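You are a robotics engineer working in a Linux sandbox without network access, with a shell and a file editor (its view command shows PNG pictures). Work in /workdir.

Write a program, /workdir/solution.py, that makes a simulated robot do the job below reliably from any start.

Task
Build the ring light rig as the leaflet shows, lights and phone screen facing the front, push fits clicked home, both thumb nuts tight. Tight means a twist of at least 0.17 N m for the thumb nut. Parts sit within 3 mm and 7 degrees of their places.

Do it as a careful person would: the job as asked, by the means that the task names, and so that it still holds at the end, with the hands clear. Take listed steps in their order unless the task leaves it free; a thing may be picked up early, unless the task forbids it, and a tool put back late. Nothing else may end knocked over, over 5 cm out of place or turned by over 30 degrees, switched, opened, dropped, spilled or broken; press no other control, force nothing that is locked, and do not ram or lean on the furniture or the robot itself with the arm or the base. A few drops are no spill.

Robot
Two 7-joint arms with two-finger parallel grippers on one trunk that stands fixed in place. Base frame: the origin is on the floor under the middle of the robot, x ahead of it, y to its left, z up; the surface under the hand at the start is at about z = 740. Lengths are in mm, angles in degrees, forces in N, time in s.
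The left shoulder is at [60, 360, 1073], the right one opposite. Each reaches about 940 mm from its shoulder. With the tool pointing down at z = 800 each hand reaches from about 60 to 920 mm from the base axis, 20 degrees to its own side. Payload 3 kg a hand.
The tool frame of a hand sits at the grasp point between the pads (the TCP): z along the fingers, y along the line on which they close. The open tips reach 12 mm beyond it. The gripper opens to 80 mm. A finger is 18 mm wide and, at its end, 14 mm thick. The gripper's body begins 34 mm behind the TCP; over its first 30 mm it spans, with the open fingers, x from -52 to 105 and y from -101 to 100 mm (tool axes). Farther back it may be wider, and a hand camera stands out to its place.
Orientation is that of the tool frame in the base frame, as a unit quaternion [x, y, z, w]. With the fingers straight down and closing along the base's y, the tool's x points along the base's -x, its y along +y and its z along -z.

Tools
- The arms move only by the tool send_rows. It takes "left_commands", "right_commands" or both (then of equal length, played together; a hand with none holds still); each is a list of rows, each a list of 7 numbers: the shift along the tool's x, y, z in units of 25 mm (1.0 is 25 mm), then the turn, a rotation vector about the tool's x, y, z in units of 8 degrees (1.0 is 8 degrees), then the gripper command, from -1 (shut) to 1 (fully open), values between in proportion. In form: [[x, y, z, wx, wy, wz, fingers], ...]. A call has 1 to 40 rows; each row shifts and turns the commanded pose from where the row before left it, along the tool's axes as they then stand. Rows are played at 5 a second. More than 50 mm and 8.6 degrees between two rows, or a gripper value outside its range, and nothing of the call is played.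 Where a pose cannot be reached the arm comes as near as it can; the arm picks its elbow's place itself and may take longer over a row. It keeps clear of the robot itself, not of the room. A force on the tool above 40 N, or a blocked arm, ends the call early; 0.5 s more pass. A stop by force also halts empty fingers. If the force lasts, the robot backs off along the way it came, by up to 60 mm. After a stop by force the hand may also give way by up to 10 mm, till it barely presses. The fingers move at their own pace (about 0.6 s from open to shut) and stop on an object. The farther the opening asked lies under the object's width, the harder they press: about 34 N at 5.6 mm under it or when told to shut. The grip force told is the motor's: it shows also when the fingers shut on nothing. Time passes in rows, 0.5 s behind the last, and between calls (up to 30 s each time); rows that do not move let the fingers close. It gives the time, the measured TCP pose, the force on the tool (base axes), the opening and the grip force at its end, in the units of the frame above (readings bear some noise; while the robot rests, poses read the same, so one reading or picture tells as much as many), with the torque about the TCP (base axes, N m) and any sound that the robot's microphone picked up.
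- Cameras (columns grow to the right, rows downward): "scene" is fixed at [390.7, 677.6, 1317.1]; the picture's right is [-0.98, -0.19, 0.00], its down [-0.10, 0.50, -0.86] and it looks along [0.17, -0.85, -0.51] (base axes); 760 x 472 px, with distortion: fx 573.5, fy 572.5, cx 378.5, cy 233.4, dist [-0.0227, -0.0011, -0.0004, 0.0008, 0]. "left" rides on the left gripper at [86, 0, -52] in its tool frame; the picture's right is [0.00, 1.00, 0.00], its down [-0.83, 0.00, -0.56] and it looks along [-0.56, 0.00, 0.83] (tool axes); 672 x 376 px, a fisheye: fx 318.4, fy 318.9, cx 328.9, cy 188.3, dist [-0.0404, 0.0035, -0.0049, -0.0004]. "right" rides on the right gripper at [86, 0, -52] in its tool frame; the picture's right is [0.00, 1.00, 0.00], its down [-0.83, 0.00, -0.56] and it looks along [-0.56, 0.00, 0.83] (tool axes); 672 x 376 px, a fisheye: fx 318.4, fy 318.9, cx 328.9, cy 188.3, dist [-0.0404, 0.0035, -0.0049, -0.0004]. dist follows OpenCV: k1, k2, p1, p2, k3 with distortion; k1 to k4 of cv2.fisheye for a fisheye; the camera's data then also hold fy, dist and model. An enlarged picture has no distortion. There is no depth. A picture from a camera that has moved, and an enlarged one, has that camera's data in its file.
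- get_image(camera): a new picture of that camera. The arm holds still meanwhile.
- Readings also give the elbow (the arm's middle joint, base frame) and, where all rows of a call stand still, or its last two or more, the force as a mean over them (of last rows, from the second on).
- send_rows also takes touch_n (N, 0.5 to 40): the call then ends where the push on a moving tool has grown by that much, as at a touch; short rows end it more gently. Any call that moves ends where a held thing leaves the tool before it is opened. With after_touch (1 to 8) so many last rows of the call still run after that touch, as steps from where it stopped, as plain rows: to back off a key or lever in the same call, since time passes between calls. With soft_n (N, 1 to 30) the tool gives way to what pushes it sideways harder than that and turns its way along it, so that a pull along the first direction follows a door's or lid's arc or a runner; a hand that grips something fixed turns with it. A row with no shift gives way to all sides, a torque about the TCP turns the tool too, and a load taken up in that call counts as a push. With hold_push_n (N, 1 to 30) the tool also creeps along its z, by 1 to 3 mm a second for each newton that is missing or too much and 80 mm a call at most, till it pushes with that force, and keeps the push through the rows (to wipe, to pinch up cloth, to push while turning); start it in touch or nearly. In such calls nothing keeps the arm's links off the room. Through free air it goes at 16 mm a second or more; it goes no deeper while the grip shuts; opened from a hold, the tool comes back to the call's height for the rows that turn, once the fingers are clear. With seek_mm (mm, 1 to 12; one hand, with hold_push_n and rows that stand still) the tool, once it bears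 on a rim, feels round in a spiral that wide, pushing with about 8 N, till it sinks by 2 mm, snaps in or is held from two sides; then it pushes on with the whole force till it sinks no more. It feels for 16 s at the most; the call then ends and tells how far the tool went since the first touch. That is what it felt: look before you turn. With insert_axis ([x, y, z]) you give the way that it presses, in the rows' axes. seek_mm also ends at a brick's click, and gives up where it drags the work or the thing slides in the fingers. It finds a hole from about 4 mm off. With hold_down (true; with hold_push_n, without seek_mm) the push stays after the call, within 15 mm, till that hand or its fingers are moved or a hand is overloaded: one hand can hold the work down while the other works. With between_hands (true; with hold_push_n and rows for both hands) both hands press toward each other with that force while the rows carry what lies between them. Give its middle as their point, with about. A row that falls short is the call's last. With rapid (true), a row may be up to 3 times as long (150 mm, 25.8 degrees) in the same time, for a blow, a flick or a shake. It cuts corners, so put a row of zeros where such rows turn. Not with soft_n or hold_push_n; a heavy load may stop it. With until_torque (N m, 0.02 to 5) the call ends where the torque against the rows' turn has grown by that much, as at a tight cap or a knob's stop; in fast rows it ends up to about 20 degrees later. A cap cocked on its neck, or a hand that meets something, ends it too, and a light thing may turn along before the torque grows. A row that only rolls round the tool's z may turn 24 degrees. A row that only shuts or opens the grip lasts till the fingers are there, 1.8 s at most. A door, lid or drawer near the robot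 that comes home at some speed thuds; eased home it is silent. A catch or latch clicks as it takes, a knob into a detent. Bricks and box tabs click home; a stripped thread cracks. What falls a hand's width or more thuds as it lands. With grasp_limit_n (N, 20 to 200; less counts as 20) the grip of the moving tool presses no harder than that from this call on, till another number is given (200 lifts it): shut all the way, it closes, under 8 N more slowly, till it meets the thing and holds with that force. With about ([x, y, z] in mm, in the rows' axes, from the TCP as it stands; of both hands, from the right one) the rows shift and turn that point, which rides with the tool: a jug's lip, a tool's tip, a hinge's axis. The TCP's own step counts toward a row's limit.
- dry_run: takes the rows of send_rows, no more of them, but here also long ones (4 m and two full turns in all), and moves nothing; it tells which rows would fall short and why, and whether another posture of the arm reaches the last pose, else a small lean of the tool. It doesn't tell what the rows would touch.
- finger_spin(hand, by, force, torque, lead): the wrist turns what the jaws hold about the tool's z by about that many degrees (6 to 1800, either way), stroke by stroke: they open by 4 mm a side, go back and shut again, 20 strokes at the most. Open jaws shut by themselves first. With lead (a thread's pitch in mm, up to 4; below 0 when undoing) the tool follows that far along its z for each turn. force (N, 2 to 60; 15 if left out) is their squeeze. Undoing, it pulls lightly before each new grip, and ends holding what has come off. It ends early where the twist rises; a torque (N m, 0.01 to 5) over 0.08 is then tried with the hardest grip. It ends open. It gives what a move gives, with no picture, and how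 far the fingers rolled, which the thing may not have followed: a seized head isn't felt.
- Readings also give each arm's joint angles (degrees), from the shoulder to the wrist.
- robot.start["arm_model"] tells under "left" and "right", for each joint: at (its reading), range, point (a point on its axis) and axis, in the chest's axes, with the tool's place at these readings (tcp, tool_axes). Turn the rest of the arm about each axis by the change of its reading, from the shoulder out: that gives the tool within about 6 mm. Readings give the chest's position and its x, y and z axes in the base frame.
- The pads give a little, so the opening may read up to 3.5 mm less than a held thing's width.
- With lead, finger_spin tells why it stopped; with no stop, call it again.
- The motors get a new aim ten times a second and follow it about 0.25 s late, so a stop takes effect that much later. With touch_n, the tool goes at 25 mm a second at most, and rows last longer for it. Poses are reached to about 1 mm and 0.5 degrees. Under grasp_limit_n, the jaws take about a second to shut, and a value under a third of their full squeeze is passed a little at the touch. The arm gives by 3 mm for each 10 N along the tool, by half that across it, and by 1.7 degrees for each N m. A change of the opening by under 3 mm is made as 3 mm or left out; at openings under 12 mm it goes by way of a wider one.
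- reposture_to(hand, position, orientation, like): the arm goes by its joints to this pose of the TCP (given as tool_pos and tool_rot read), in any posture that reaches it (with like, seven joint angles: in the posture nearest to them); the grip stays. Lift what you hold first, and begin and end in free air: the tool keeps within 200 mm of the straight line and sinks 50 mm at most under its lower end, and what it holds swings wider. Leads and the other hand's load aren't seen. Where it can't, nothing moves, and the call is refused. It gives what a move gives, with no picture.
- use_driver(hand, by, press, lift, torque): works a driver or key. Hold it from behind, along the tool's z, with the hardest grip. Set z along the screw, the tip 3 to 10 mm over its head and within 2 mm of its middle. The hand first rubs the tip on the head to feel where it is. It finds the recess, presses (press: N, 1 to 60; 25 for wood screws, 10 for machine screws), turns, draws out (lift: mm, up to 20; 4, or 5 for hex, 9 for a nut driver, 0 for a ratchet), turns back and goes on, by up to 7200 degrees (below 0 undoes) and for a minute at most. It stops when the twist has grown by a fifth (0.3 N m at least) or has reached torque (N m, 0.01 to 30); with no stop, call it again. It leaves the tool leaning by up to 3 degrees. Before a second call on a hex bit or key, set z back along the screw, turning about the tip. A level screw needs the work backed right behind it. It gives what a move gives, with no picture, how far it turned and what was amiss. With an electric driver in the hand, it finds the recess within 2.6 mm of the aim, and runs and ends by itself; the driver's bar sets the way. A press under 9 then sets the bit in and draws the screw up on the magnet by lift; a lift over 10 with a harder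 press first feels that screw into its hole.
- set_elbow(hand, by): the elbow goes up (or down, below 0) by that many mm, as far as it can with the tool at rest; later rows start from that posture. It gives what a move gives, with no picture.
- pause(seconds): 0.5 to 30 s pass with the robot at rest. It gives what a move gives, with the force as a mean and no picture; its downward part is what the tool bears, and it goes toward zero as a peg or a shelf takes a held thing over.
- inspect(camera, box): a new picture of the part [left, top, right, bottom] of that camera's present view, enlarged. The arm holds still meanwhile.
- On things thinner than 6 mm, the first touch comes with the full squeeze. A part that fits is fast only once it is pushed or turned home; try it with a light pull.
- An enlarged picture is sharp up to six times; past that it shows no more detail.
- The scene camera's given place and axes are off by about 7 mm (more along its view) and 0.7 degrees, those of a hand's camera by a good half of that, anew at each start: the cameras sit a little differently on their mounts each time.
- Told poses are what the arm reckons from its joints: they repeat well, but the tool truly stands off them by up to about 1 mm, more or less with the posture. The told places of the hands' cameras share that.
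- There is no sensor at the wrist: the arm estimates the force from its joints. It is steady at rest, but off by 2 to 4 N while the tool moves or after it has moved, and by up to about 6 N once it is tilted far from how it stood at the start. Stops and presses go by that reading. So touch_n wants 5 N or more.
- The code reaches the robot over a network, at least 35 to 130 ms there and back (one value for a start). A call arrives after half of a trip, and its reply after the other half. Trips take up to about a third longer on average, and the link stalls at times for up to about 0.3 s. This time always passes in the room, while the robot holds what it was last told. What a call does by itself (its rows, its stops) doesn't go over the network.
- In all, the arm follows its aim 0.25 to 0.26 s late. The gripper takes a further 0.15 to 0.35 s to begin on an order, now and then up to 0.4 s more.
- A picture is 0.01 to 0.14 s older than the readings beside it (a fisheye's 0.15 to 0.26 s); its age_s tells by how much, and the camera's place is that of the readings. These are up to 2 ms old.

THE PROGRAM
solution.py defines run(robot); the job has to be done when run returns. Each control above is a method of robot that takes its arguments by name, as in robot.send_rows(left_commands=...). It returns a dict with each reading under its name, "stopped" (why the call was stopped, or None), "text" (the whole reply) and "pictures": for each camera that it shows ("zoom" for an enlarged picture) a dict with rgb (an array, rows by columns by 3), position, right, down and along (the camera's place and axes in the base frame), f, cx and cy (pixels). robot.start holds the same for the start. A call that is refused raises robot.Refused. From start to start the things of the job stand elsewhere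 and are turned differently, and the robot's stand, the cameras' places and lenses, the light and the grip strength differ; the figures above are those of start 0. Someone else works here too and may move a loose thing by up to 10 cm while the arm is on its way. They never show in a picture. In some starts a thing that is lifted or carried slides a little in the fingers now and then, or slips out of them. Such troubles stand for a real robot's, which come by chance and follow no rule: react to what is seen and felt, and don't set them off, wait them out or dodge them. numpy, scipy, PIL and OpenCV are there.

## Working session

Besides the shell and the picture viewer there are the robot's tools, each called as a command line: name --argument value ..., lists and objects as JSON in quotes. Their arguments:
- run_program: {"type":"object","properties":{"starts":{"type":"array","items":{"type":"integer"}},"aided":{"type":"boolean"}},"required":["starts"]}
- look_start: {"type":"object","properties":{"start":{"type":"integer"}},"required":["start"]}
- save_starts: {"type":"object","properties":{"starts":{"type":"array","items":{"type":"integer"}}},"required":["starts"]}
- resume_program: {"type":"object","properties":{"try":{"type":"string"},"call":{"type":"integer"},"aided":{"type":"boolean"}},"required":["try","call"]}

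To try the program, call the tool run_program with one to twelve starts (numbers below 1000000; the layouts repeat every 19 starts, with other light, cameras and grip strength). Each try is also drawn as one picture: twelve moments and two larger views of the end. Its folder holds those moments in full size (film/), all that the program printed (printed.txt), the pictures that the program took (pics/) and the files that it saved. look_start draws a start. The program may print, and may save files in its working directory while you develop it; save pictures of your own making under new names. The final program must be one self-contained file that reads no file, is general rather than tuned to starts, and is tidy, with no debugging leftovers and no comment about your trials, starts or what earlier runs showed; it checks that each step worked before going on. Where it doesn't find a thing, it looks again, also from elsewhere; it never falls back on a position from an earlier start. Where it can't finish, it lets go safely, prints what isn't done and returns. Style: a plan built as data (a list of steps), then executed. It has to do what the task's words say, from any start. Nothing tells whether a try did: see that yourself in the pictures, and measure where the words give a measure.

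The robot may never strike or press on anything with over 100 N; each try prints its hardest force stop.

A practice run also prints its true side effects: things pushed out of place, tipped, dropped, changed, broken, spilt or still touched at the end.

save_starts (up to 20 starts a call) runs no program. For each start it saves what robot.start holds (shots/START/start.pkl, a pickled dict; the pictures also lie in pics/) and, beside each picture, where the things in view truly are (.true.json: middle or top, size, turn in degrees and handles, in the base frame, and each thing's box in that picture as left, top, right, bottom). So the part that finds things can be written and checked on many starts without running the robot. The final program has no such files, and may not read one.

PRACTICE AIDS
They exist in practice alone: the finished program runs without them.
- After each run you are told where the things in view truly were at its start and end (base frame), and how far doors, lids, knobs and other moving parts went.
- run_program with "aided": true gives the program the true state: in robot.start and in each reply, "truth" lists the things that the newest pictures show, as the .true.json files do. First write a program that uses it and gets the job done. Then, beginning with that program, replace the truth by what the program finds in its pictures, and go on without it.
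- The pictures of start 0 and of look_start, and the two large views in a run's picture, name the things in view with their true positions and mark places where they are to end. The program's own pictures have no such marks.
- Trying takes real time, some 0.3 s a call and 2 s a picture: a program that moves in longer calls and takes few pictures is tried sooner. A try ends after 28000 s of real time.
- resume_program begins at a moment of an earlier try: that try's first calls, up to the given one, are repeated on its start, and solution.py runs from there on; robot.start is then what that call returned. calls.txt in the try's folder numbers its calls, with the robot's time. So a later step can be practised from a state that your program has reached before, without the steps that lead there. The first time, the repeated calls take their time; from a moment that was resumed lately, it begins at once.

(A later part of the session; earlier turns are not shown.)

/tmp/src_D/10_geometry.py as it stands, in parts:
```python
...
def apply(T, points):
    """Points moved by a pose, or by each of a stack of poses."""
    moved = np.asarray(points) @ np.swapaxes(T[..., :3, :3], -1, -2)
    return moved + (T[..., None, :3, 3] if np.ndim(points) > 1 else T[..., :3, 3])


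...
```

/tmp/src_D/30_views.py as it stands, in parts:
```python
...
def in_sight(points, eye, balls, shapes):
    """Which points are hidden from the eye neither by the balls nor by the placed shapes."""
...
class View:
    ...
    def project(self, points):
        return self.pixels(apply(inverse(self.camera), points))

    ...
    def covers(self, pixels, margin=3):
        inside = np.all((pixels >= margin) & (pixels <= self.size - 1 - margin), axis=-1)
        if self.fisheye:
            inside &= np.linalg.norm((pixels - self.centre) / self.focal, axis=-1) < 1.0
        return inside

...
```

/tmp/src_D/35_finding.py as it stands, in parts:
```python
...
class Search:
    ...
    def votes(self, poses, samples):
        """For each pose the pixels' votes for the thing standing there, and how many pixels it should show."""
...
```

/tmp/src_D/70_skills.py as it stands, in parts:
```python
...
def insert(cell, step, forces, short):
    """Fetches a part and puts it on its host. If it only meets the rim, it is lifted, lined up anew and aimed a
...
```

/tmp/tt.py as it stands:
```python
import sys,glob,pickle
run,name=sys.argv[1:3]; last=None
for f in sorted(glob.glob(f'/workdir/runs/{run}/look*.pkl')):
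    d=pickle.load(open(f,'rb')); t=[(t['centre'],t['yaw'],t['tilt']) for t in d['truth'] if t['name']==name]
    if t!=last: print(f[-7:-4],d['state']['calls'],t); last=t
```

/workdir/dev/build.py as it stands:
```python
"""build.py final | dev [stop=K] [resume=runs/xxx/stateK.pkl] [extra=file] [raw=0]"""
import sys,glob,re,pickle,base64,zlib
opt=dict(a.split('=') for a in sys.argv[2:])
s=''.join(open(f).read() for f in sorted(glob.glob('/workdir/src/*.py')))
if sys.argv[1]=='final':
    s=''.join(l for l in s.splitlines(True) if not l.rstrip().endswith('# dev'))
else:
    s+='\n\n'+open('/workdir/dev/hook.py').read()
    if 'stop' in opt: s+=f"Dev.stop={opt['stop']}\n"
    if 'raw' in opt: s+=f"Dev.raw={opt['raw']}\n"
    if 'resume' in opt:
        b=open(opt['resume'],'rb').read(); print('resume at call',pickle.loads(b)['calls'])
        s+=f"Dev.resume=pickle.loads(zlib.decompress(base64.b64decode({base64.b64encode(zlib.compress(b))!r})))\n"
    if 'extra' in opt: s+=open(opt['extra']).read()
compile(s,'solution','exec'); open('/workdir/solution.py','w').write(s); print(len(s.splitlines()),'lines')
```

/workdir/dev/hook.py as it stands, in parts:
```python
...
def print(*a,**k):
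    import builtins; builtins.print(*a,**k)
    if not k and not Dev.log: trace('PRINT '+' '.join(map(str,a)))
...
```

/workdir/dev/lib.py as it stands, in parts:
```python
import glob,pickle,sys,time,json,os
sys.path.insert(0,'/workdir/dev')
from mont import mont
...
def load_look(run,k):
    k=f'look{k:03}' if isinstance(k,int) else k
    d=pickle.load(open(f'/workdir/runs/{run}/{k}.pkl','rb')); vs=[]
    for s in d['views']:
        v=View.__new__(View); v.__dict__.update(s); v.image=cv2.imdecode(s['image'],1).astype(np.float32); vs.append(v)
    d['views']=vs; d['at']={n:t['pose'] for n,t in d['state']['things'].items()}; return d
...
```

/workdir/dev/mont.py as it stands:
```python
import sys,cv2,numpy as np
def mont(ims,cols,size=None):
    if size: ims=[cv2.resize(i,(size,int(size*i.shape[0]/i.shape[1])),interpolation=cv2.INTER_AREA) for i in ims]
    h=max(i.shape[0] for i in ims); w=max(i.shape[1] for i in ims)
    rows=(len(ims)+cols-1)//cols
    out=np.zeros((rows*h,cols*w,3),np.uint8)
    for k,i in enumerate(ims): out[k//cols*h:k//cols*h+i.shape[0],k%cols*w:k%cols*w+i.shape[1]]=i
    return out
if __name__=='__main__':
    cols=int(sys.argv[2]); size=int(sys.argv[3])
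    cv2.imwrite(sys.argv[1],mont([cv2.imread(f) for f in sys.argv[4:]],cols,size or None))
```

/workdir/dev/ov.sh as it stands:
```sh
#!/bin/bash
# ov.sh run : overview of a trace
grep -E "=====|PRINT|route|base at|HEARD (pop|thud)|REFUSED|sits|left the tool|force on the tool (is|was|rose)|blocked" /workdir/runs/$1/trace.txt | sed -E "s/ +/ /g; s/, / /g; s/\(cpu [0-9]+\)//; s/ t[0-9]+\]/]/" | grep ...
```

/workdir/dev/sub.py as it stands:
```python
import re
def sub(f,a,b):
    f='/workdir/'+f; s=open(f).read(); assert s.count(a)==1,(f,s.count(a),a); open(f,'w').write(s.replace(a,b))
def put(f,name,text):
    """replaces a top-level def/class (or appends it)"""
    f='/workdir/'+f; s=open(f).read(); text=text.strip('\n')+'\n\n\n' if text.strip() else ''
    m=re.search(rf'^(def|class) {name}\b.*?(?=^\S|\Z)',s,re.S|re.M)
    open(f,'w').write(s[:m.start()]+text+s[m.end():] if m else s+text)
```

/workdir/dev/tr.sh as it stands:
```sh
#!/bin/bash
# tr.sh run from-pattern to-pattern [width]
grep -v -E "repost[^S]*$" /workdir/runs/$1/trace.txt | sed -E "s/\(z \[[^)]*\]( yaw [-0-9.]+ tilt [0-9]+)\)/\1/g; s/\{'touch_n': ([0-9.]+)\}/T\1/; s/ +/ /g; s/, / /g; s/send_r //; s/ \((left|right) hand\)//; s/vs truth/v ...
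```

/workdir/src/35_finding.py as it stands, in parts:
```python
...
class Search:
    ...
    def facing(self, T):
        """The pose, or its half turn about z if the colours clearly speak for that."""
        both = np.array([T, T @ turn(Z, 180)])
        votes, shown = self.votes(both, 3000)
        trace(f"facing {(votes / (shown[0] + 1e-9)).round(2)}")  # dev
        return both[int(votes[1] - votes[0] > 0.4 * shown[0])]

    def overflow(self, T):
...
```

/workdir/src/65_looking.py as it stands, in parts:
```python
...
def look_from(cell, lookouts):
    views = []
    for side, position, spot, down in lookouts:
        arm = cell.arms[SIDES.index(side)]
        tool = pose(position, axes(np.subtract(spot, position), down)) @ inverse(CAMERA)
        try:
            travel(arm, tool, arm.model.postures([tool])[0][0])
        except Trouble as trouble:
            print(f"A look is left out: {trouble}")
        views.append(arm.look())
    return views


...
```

```bash
cd /workdir; for s in 29 32 33 34 35 47; do echo "== $s"; dev/ov.sh 031_start$s 120 | grep -E "PRINT|HEARD|REFUSED|left the tool|blocked|sits" | sed -E 's/^\[[0-9]+\] //; s/ sits / /' | tr '\n' ';' | cut -c1-1500; echo; done
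```

```text
== 29
PRINT column: the base cannot be made out;column [-0.1 -0.4 0.5 -0.4 0. 0.4];cross bar [-0.3 -0.3 -0.4 -0.1 -0.1 -0.3];microphone holder [ 1.2 0.4 -0.2 0.2 -0. -0.1];fill light [-0.1 0.8 -0.1 0.7 0.3 -0.2];first thumb nut [ 0.2 0. 6. 0.3 -0. -0. ];first thumb nut [ 0.1 -0.2 4.9 0.4 0. -0. ];second thumb nut [-0.2 0.1 6.2 0.3 -0.2 -0. ];second thumb nut [-0.3 0.1 0.1 0.3 -0.1 -0. ];first thumb nut [ 0.1 -0.1 5. 0.4 0. -0. ];first thumb nut [ 0.2 -0. 0. 0.6 -0.1 -0. ];microphone [-0.1 -0.7 1.4 -0.4 -0.1 0. ];foam windshield [ 0. -0.2 1.9 -0.2 0.3 0. ];foam windshield [ 0.8 0.7 0.6 0. -0.5 -0. ];ring light [-0.1 0. -0.2 -0.2 -0.1 -0.4];phone cradle [ 0.3 -0.4 1.5 -0.5 0. -0.1];phone cradle [-0.3 0.4 1.3 0.3 0.1 0. ];phone cradle [-0.3 0.1 -0. 0.4 0.1 0. ];phone [ 0.3 0.1 1. 0.4 0.2 -0. ];PRINT The rig is built.;

== 32
column [ 0.2 -0.3 0.1 0. 0.2 0.1];cross bar [ 0.3 0.2 -0.6 -0.5 -0. -0.1];microphone holder [ 1.2 -0.5 -0.4 0.9 -0.1 -0.1];fill light [ 0.9 -0.8 0. 0.9 -0. 0.7];first thumb nut [0.2 0.1 6. 0.2 0. 0. ];first thumb nut [ 0.1 -0.1 5. 0.3 -0.1 0. ];PRINT second thumb nut: the second thumb nut does not sit in the fingers as planned;second thumb nut [-0.3 -0.1 6.5 -0. 0.2 0. ];second thumb nut [-0.4 0. 0.5 -0. 0.3 -0. ];first thumb nut [ 0.1 0. 5.3 0.8 -0.2 -0. ];first thumb nut [ 0.1 0. 0.3 0.4 -0.2 0. ];REFUSED reposture_to it found no way there; nothing moved {'position': [783.63 215.65 927.47] 'like': [-18.78 84.8;REFUSED reposture_to it found no way there; nothing moved {'position': [783.63 215.65 927.47] 'like': [-18.78 84.8;REFUSED reposture_to it found no way there; nothing moved {'position': [783.63 215.65 927.47] 'like': [-18.78 84.8;microphone [ 0.3 1.2 2.7 -0.3 -0.1 -0. ];foam windshield [ 0. -0.3 1.4 0.1 0.3 -0. ];foam windshield [ 0.5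 -0.1 0.8 0. -0.2 -0. ];ring light [-0.9 0.2 -0.5 0. -0.8 0.2];phone cradle [ 0.4 -0.1 1.4 -0.8 0.2 -0.9];phone cradle [-0.5 0. 1.2 0.3 -0. -0.8];phone cradle [-0. -0.1 -0. 0.3 -0. -0.7];phone [ 0.1 0.4 0.9 0.5 0.2 -0. ];PRINT The rig is built.;

== 33
column [ 0.3 0.1 0.2 0.1 0.3 -0.3];cross bar [ 0.2 -0. -1. 0. -0.1 0.4];microphone holder [ 1. 0.1 -0.1 0.4 -0.3 0.4];fill light [-0.6 0. 0.1 0.8 0.1 -0.3];first thumb nut [ 0.4 -0.1 6.3 0.2 -0.1 -0. ];first thumb nut [ 0.3 -0.1 5. 0.2 -0.2 0. ];second thumb nut [-0. -0. 6.1 0.5 -0.2 -0. ];second thumb nut [-0.1 0. 0.1 0.3 -0.1 -0. ];first thumb nut [-0.2 -0. 4.7 0.5 0.1 0. ];first thumb nut [-0. -0.1 -0. 0.4 0.2 0. ];microphone [ 0.1 -0.6 0.6 -0.5 -0. -0. ];foam windshield [-0.1 1.1 0.9 -1.8 0.2 0. ];foam windshield [ 1.3 0.1 -0.2 0.2 0.8 -0. ];ring light [ 0.1 -0.3 -0.3 0.1 -0.1 -0.2];phone cradle [-0.2 -0.1 1.3 0.8 0. 3.4];phone cradle [ 0.1 -0.1 1.3 0.1 0.1 3.3];phone cradle [ 0.1 -0. -0.1 0.1 0.1 3. ];phone [ 0. 0.1 0.5 0.5 -0.1 0.6];PRINT The rig is built.;

== 34
column [-0.2 -0.1 0.6 -0. -0.3 0.1];PRINT cross bar: the cross bar slipped out of the fingers;cross bar [-0.2 -0. -0.4 -0. 0.1 -0.9];microphone holder [ 0.2 0.1 -0.1 0.4 0.1 -0.3];fill light [-0.3 0.1 -0.1 0.8 -0.2 0.4];first thumb nut [ 0.3 0. 6.4 0.4 -0.3 0. ];first thumb nut [ 0.2 -0.1 5.3 0.6 -0.2 0. ];second thumb nut [-0.3 -0.1 6.5 0.6 0.1 -0. ];second thumb nut [-0.4 -0. 0.5 0.4 0.2 0. ];first thumb nut [ 0.3 -0.2 4.8 0.3 -0.1 0. ];first thumb nut [ 0.3 -0.1 0.1 0.4 -0.1 -0. ];microphone [-0.1 0.2 1.8 0.9 -0. -0. ];microphone [-2.7 1.6 1.1 1.6 3.1 -0. ];foam windshield [ 0. -0.1 1.9 -0.4 -0.2 -0. ];foam windshield [ 1. -0.8 0.5 -0.7 0.1 0. ];ring light [-0.3 0. -0.1 -0.3 -0.1 -0.5];phone cradle [ 0. -0.6 1.5 1.2 -0.1 -0.1];phone cradle [ 0.2 -0.5 1.3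 0.2 0.1 0.1];phone cradle [-0.1 -0.2 -0. 0.2 0.1 0.1];phone [-0. -0.3 0.1 -0.1 0.3 -0.2];PRINT The rig is built.;

== 35
column [ 0.2 0.2 0.5 -0.2 0.2 -0.2];cross bar [ 0.3 -0.1 -0.7 -0.5 0.1 0.1];microphone holder [ 0.5 -0.2 -0.2 0.4 0. 0.5];fill light [ 0.8 -0.1 -0.2 0.6 0.1 0.1];first thumb nut [ 0.3 -0.1 6. 0.5 0.1 -0. ];first thumb nut [ 0.2 -0.1 4.8 0.6 0.1 0. ];second thumb nut [-0.2 0.1 6.1 -0.1 -0.2 -0. ];second thumb nut [-0.2 0.1 0.1 -0.4 -0.1 -0. ];first thumb nut [ 0.4 -0.1 5. 0.2 -0.4 0. ];first thumb nut [ 0.2 0. 0.2 0.4 -0.1 0. ];microphone [-0.1 0.2 0.7 0.3 -0.1 -0. ];foam windshield [-0.1 0.2 1.8 -0.4 0.2 -0. ];foam windshield [ 0.1 0.2 0.7 -0. 0.7 0. ];ring light [ 0.1 0.2 0.1 -0.2 -0.1 -0.2];phone cradle [-0. 0.1 1.3 0.9 -0. 0.1];phone cradle [-0.1 0.1 1.3 -0.1 0.1 0.3];phone cradle [ 0.1 -0. -0. -0. -0. -0. ];phone [-0. -0.4 0.4 0.5 0.2 -0.5];PRINT The rig is built.;

== 47
column [ 0.2 -0.9 0.6 -0.1 0.1 -0.3];cross bar [ 0.2 0.3 -0.7 -0.3 0. 0. ];microphone holder [ 1. 0.2 -0.2 0.2 -0.2 0.4];fill light [ 0.5 -0.7 -0.1 0.2 -0.3 0.2];first thumb nut [ 0.3 -0.1 6.3 0.1 -0.3 -0. ];first thumb nut [ 0.2 -0.1 5.1 0.2 -0.2 -0. ];second thumb nut [-0.3 0. 6. 0.1 -0. -0. ];second thumb nut [-0.3 -0. -0. -0.1 0.1 0. ];first thumb nut [ 0.3 -0. 5.1 0.1 -0.2 -0. ];first thumb nut [ 0.2 0. 0.2 0.2 -0.1 -0. ];microphone [0. 0.2 0.8 0.3 0.2 0. ];foam windshield [ 0.2 -0.3 1.9 -0.1 0.1 0. ];foam windshield [ 0.2 0.1 0.5 0.3 -0.1 -0. ];ring light [-0.1 0.1 -0.5 -0. -0.1 0.1];phone cradle [ 0.4 0.4 1.5 -0.2 0.1 0.5];phone cradle [-0.5 -0.3 1.3 0.2 -0.1 0.2];phone cradle [-0.4 0.3 -0.1 -0.1 -0. 1.2];phone [ 0.2 0.2 0.1 0.4 -0. -0.4];PRINT The rig is built.;
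```

View /workdir/runs/031_start33/film.png

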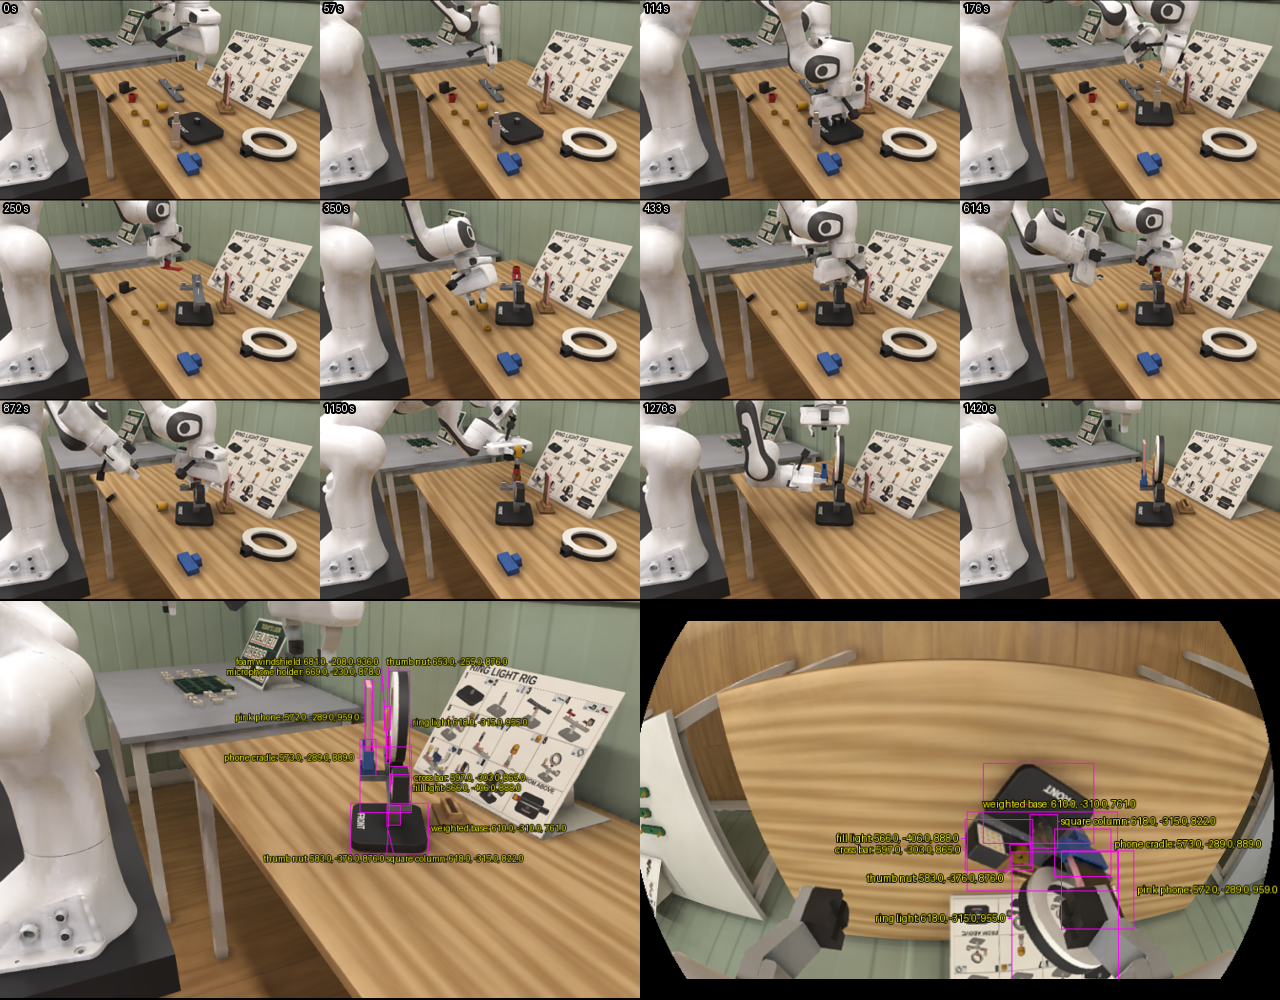

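```bash
cd /workdir && dev/tr.sh 031_start29 "step 3" "step 4" 170 | grep -v "^\[[0-9]*\] [lr] [0-9]" | head -24; python3 /tmp/tt.py 031_start29 "weighted base" | head -5; echo; dev/tr.sh 031_start32 "step 8" "second thumb nut sits" 170 | grep -v "^\[[0-9]*\] [lr] [0-9]" | head -20; grep -B2 -A5 -m1 REFUSED runs/031_start32/trace.txt | sed -E "s/ +/ /g" | cut -c1-420
```

```text
[63] ===== step 3 column (cpu 128)
[63] route right 0.0 grasp [ 0. 0. 105.] [ 0. -0. -1.] w14
[69] #7 locate: column [ 534.2 -501.1 802. ] vs [-0.8 -0.1 0. ] yaw -105.0 tilt 0
[79] #8 fit [0.67 0.08] [0.68 0.09]: column [ 701.8 -206.1 873.6] vs [-1.2 -0.1 0.6] yaw -30.0 tilt 0; base [ 696.9 -201.1 763. ] vs [-4.1 62.9 2. ] yaw -120.0 tilt 0
[79] PRINT column: the base cannot be made out
[86] #9 fit [0.67 0.55] [0.67 0.54]: column [ 708.4 -268. 874.1] vs [-0.6 0. 0.1] yaw -30.0 tilt 0; base [ 700.5 -263.2 761.5] vs [-0.5 0.8 0.5] yaw -120.0 tilt 0
[86] facing [0.34 0.34]
[86] column off [-0.4 0.8 51.7 -0.4 0.3 0.2]
[92] #10 fit [0.69 0.57] [0.69 0.57]: column [ 709.5 -268.2 850.5] vs [-0.5 -0.2 0.5] yaw -30.0 tilt 0; base [ 700.6 -263.3 761.5] vs [-0.4 0.7 0.5] yaw -120.0 tilt 0
[92] facing [0.31 0.3 ]
[92] column off [ 0.3 0.2 28. -0. -0.1 0.3]
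[97] lowered [ 0.5 -0.3 1.6 -0. -0.1 0.1]
[98] lowered [ 0.7 -0.6 1.5 0.1 -0. 0.1]
[99] lowered [ 0.4 -0.3 -0.5 -0.1 -0.1 0.1]
[99] pushed [ 0.4 -0.3 -0.5 -0.1 -0.1 0.1]
[106] #11 fit [0.69 0.58] [0.69 0.58]: column [ 709.6 -268.4 822.7] vs [-0.4 0.6 0.7] yaw -30.0 tilt 0; base [ 700.7 -263.2 761.3] vs [-1.3 0.8 0.3] yaw -120.0 tilt 0
[106] column sits [-0.1 -0.4 0.5 -0.4 0. 0.4]
001 18 [([677.0, -278.0, 761.0], -90.0, 0)]
004 46 [([696.0, -201.0, 761.0], -120.0, 0)]
008 79 [([701.0, -264.0, 761.0], -120.0, 0)]
011 106 [([702.0, -264.0, 761.0], -120.0, 0)]
034 386 [([701.0, -263.0, 761.0], -119.0, 0)]

[240] ===== step 8 second thumb nut (cpu 185)
[240] route right 1.0 grasp [ 0. 0. 21.] [ 0. -0. -1.] w25
[247] #24 locate: second thumb nut [ 498.5 -171.7 748. ] vs [-0.5 2.3 0. ] yaw 20.0 tilt 0
[258] #25 fit [0.73 0.46] [0.76 0.58]: second thumb nut [ 705.1 -192.7 919.7] vs [-0.9 1.3 0.7] yaw 35.0 tilt 0; cross bar [ 664.8 -255.8 865.5] vs [-0.2 1.2 -0.5] yaw -1
[258] facing [0.99 1.95]
[258] second thumb nut off [ 1.4 -3.5 38.8 3.7 -0.7 -0. ]
[258] PRINT second thumb nut: the second thumb nut does not sit in the fingers as planned
[265] #26 fit [0.75 0.46] [0.77 0.58]: second thumb nut [ 706.4 -194.3 918.9] vs [-0.6 1.7 -0.1] yaw 36.0 tilt 0; cross bar [ 664.9 -255.6 865.3] vs [-0.1 1.4 -0.7] yaw -
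[265] facing [0.97 0.71]
[265] second thumb nut off [-0.8 -3. 38. 4. -0.2 0. ]
[271] #27 fit [0.75 0.48] [0.78 0.58]: second thumb nut [ 704. -195.4 900.2] vs [0. 1.6 0.2] yaw 36.0 tilt 4; cross bar [ 664.8 -255.5 865.6] vs [-0.2 1.5 -0.4] yaw -105.
[271] facing [1. 0.]
[271] second thumb nut off [ 0.3 0.1 19. 0.3 0. -0. ]
[274] lowered [ 0. -1.1 -0.3 -0.4 0.3 0. ]
[274] pushed [ 0. -1.1 -0.3 -0.4 0.3 0. ]
[284] #28 fit [0.68 0.58] [0.71 0.66]: second thumb nut [ 706.1 -195. 886.9] vs [-0.9 1. -0.1] yaw 46.0 tilt 3; cross bar [ 665. -255.7 866.3] vs [-1. 1.3 0.3] yaw -105.0
[434 t1037] r repost -> [719.4, -132.5, 977.7] F[3.1, -2.5, -1.2] M[0.0, 0.04, -0.23] w21.3/31 dq1
[435 t1040] l repost -> [644.1, 281.3, 1048.2] F[1.1, -1.7, 2.2] M[0.08, -0.08, -0.1] w80.1/0 dq1
[435 t1040] REFUSED reposture_to it found no way there; nothing moved {'position': [783.63, 215.65, 927.47], 'like': [-18.78, 84.85, 31.63, 43.5, 69.76, 104.35, 61.72], 'orientation': [0.36, -0.43, 0.53, 0.64]} from [[-15.7, 22.4, 12.8, 95.6, 34.2, 88.5, 22.4], [45.3, 51.6, -15.2, 71.1, -56.2, 93.6, -56.5]]
[436 t1042] l repost -> [728.8, 197.5, 989.8] F[-1.4, -2.9, 4.5] M[0.33, -0.19, 0.08] w80.1/0 dq1
[436 t1042] REFUSED reposture_to it found no way there; nothing moved {'position': [783.63, 215.65, 927.47], 'like': [-18.78, 84.85, 31.63, 43.5, 69.76, 104.35, 61.72], 'orientation': [0.36, -0.43, 0.53, 0.64]} from [[-16.8, 53.6, 21.4, 69.4, 52.7, 96.9, 41.8], [45.3, 51.6, -15.2, 71.1, -56.2, 93.6, -56.5]]
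[437 t1043] l repost -> [760.6, 190.6, 962.3] F[-2.5, -2.9, 5.1] M[0.34, -0.05, 0.16] w80.1/0 dq1
[437 t1043] REFUSED reposture_to it found no way there; nothing moved {'position': [783.63, 215.65, 927.47], 'like': [-18.78, 84.85, 31.63, 43.5, 69.76, 104.35, 61.72], 'orientation': [0.36, -0.43, 0.53, 0.64]} from [[-17.4, 69.0, 25.7, 56.5, 61.9, 100.9, 51.6], [45.3, 51.6, -15.2, 71.1, -56.2, 93.6, -56.5]]
[438 t1044] l repost -> [773.2, 198.9, 946.6] F[-0.3, -3.0, 4.2] M[0.23, -0.03, 0.02] w80.1/0 dq1
```

```bash
cd /workdir && dev/tr.sh 031_start34 "step 10" "step 11" 170 | tail -28
```

```text
[480] microphone off [-4.6 2.1 49.4 0.1 -2.8 -0. ]
[481] r 3 T8.0 -> [745.7 123.6 961.1] F[0.1 -2.1 -1.4] M[0.29 -0.21 0.16] w21.1/42
[483] r 1 T8.0 -> [746.5 123.5 960.5] F[-0.7 -2.1 -1.4] M[0.3 -0.17 0.16] w21.1/43
[488] #41 fit [0.59 0.42] [0.64 0.44]: microphone [751.8 124.3 941.1] vs [ 0.8 -0.7 0.1] yaw -180.0 tilt 3; microphone holder [751.5 101.3 883.1] vs [ 0.5 -0.7 0.1] yaw -
[488] facing [0.93 0.95]
[488] microphone off [-0.7 0.3 31.2 0.6 0.2 0. ]
[489] r 1 T8.0 -> [746.8 123.4 958.7] F[-0.3 -3.0 -1.6] M[0.34 -0.29 0.19] w21.1/43
[491] r 30 T8.0 -> [745.5 126.2 925.0] F[-0.4 -0.4 1.6] M[0.59 -0.32 0.31] w21.1/43 STOP row 27: touch
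[491] lowered [-0.9 -1.3 -4.6 0. -0.2 0. ]
[492] r 24 T16 -> [744.9 129.2 919.4] F[0.2 -2.6 2.2] M[0.13 -0.26 0.25] w21.4/42 STOP row 17: touch
[492] lowered [ -2.5 -1.1 -10.2 0.9 -1.4 0. ]
[493] r 32 T23 -> [746.1 130.1 917.0] F[-1.3 -3.7 2.8] M[-0.16 -0.38 0.25] w21.4/42 STOP row 19: touch
[493] lowered [ -2.7 0.4 -12.6 1.2 -2. 0. ]
[494] r 39 T31 -> [746.1 130.2 902.1] F[-1.7 -3.5 4.9] M[0.05 -0.34 0.23] w21.4/43 STOP row 35: touch
[494] pushed [ -1.8 0.5 -27.5 1.4 -2.1 -0. ]
[495] r 1 -> [746.0 130.0 902.1] F[-1.6 -2.7 -1.2] M[0.3 -0.32 0.3] w33.1/0
[496] r 5 -> [692.9 129.2 929.5] F[-1.3 -2.8 -1.5] M[0.25 -0.37 0.2] w33.1/0
[501] #42 fit [0.61 0.47] [0.65 0.5 ]: microphone [752.2 128.3 905.5] vs [1.2 0.3 0.5] yaw -173.0 tilt 0; microphone holder [752.1 102.8 878. ] vs [ 1.1 -0.2 0. ] yaw -91
[501] microphone sits [-0.1 0.2 1.8 0.9 -0. -0. ]
[503] l 1 -> [753.4 128.6 991.3] F[2.4 0.8 -1.6] M[0.06 0.28 0.09] w0.0/33
[506] l 4 T8.0 -> [753.3 128.7 960.7] F[1.7 -1.4 0.2] M[0.16 0.11 0.01] w0.0/32
[507] l 20 T8.0 -> [753.4 129.2 946.6] F[1.2 -0.1 1.3] M[0.08 0.15 -0.01] w0.0/33 STOP row 15: touch
[508] l 25 T16 -> [753.5 128.8 946.4] F[1.2 0.6 4.8] M[0.05 0.21 0.03] w0.0/33 STOP row 13: touch
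[509] l 31 T23 -> [755.0 131.5 945.2] F[0.5 -0.6 1.5] M[0.12 0.03 -0.03] w0.0/33 HEARD snap STOP row 17: touch
[510] l 6 -> [753.8 128.9 990.4] F[1.5 0.1 -1.6] M[0.0 0.08 -0.03] w0.0/32
[511] l 1 -> [753.8 128.8 990.7] F[1.6 0.1 -1.5] M[0.01 0.1 -0.05] w60.5/0
[516] #43 fit [0.58 0.45] [0.57 0.39]: microphone [753.3 130. 904. ] vs [ 2.3 2. -0. ] yaw -172.0 tilt 0; microphone holder [752.3 103.7 877.4] vs [ 1.3 0.7 -0.6] yaw -91
[516] microphone sits [-2.7 1.6 1.1 1.6 3.1 -0. ]
```

```bash
cd /workdir && python3 -c "
from PIL import Image
ims=[Image.open(f'dev/leafrow{k}.png') for k in range(3)]; print([i.size for i in ims])
w=1100; ims=[i.resize((w,int(i.height*w/i.width))) for i in ims]
o=Image.new('RGB',(w,sum(i.height for i in ims))); y=0
for i in ims: o.paste(i,(0,y)); y+=i.height
o.save('/tmp/leaf.png')"
```

```text
[(1344, 1344), (1344, 1344), (1344, 1344)]
```

View /tmp/leaf.png

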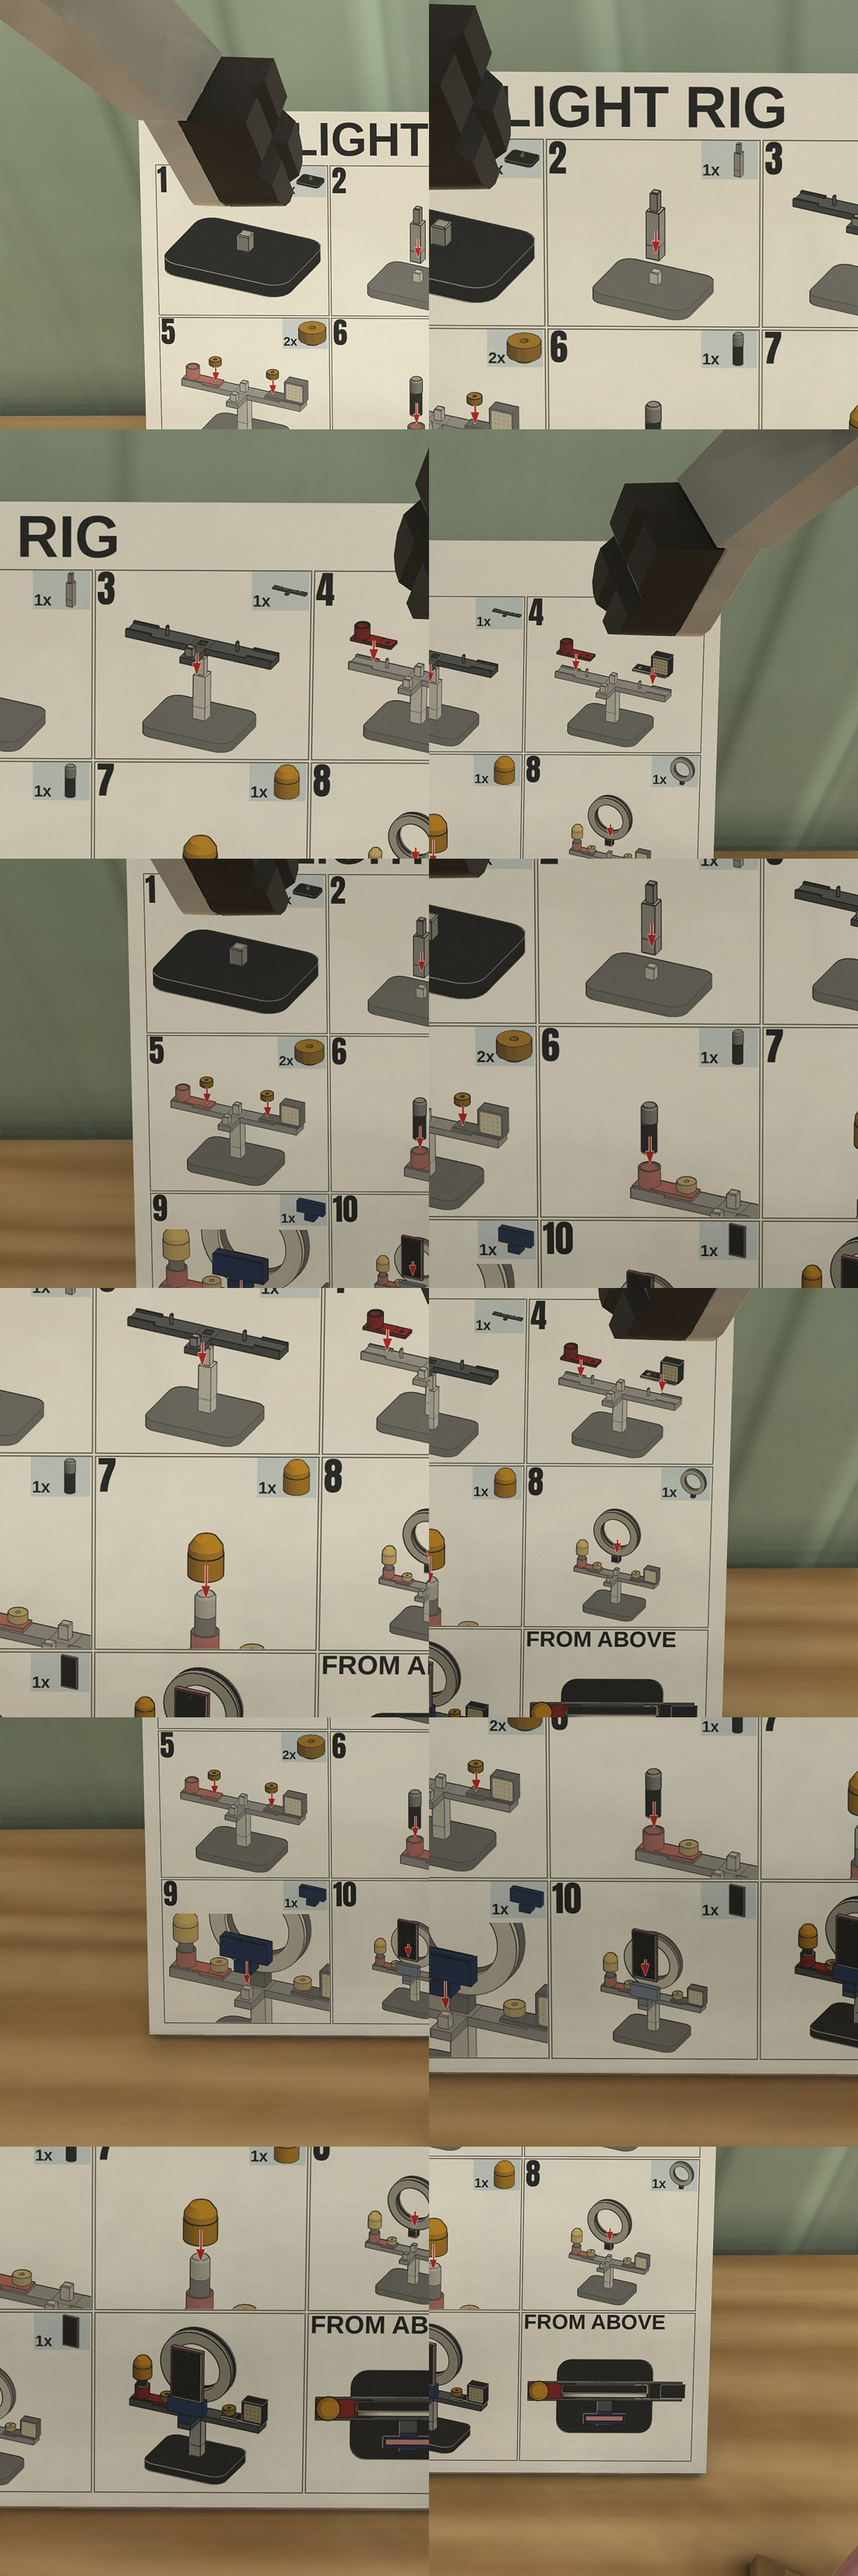

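```bash
cd /workdir && cat > /tmp/t9.py <<'EOF'
import sys; sys.path.insert(0,'/workdir/dev')
from lib import *
runs={}
for r in sorted(glob.glob('/workdir/runs/0[23]*_start*/look001.pkl')):
    n=int(r.split('start')[1].split('/')[0]); runs[n%19]=r.split('/')[-2]
ims=[]
for n in sorted(runs):
    d=load_look(runs[n],1); T=d['state']['things']['leaflet']['pose']
    u,v=np.meshgrid(np.linspace(-210,210,260),np.linspace(1,0,190))
    P=apply(T,np.stack([u,-96+152*v,265*v],-1).reshape(-1,3))
    best=max(d['views'],key=lambda w:(w.covers(w.project(P))&in_sight(P,w.eye,w.balls,[])).mean()/np.linalg.norm(w.eye-P.mean(0))**0.5)
    px=best.project(P).reshape(190,260,2).astype(np.float32)
    im=cv2.remap(best.image,px,None,cv2.INTER_CUBIC)[...,::-1].clip(0,255).astype(np.uint8).copy()
    cv2.putText(im,str(n),(2,14),0,0.5,(0,0,255),1); ims.append(im)
ims+=[0*ims[0]]*(-len(ims)%5)
cv2.imwrite('/tmp/leaves.png',np.vstack([np.hstack(ims[k:k+5]) for k in range(0,len(ims),5)])); print(sorted(runs))
EOF
python3 /tmp/t9.py
```

```text
[0, 1, 2, 3, 4, 5, 6, 7, 8, 9, 10, 11, 12, 13, 14, 15, 16, 17, 18]
```

View /tmp/leaves.png

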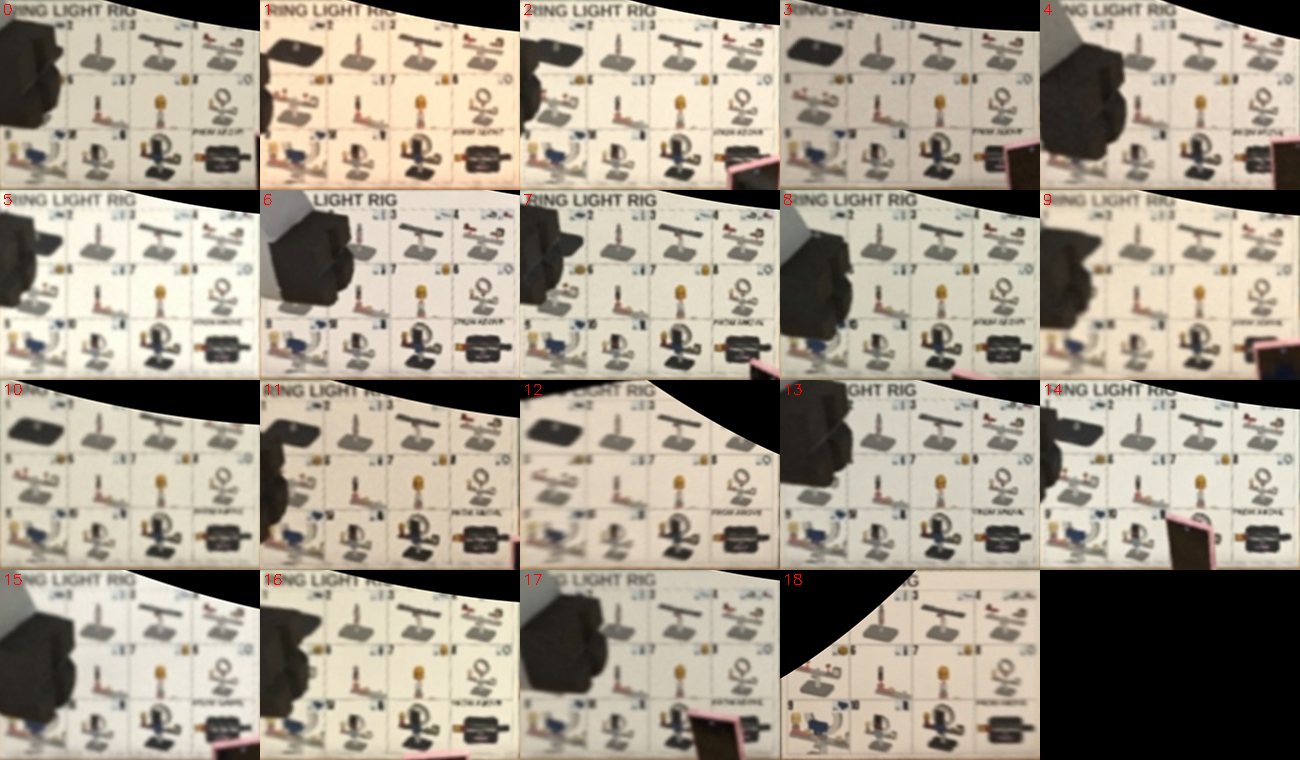

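```bash
cd /workdir && cat > /tmp/ed.py <<'EOF'
from sub import *
def S(f,a,b): sub('src/'+f+'.py',a,b)
S('35_finding','''        """The pose, or its half turn about z if the colours clearly speak for that."""
''','''        """The pose, or its half turn about z if that differs and the colours clearly speak for it."""
''')
S('35_finding','''        return both[int(votes[1] - votes[0] > 0.4 * shown[0])]
''','''        return both[int(len(self.kind.symmetry) == 1 and votes[1] - votes[0] > 0.4 * shown.max())]
''')
S('80_plan','''    except Trouble as trouble:
        print(f"{step.part}: {trouble}")
''','''    except (Trouble, ValueError) as trouble:  # the second is a computation that an odd picture has upset
        if not isinstance(trouble, Trouble): import traceback; print("CRASH", traceback.format_exc())  # dev
        print(f"{step.part}: {trouble}")
''')
EOF
PYTHONPATH=dev python3 /tmp/ed.py; grep -h "finger.*STOP" runs/031_*/trace.txt | sed -E 's/.*(F\[.*)/\1/' | cut -c1-220 | head -12; grep -h "facing" runs/03[01]_*/trace.txt | sed -E 's/.*facing \[ *//; s/\]//' | awk '$2>$1+0.15' | head; python3 dev/build.py dev; rm -rf /tmp/src_E; cp -r src /tmp/src_E
```

```text
F[0.4, 0.8, 1.6] M[0.07, 0.1, 0.0] w41.0/0 STOP the twist at the wrist rose to the torque asked for
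F[-0.1, -0.8, 2.5] M[-0.03, -0.07, 0.11] w41.7/0 STOP the twist at the wrist rose to the torque asked for
F[0.6, 0.1, 1.4] M[0.08, 0.21, -0.12] w40.6/0 STOP the twist at the wrist rose to the torque asked for
F[0.2, -0.6, 1.4] M[0.07, 0.06, 0.02] w41.3/0 STOP the twist at the wrist rose to the torque asked for
F[1.4, 0.2, -0.8] M[0.1, 0.11, -0.01] w41.0/0 STOP the twist at the wrist rose to the torque asked for
F[-0.2, -0.9, -1.9] M[0.09, -0.1, 0.02] w40.3/0 STOP the twist at the wrist rose to the torque asked for
F[1.8, -0.7, -1.1] M[0.01, 0.14, 0.02] w39.0/0 STOP the twist at the wrist rose to the torque asked for
F[-0.1, -0.2, -0.7] M[0.18, -0.05, 0.01] w40.2/0 STOP the twist at the wrist rose to the torque asked for
F[-1.1, -1.0, 1.4] M[0.11, 0.06, -0.1] w39.6/0 STOP the twist at the wrist rose to the torque asked for
F[-0.3, -0.3, 0.1] M[0.03, 0.18, -0.08] w38.4/0 STOP the twist at the wrist rose to the torque asked for
F[0.9, 0.6, -0.6] M[0.14, 0.05, 0.1] w40.7/0 STOP the twist at the wrist rose to the torque asked for
F[-1.0, -1.2, -1.4] M[0.33, -0.18, 0.1] w39.8/0 STOP the twist at the wrist rose to the torque asked for
1.   1.21
-0.47 -0.23
0.6  0.78
0.5  0.77
0.64 0.9 
0.99 1.95
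0.93 1.16
2572 lines
```

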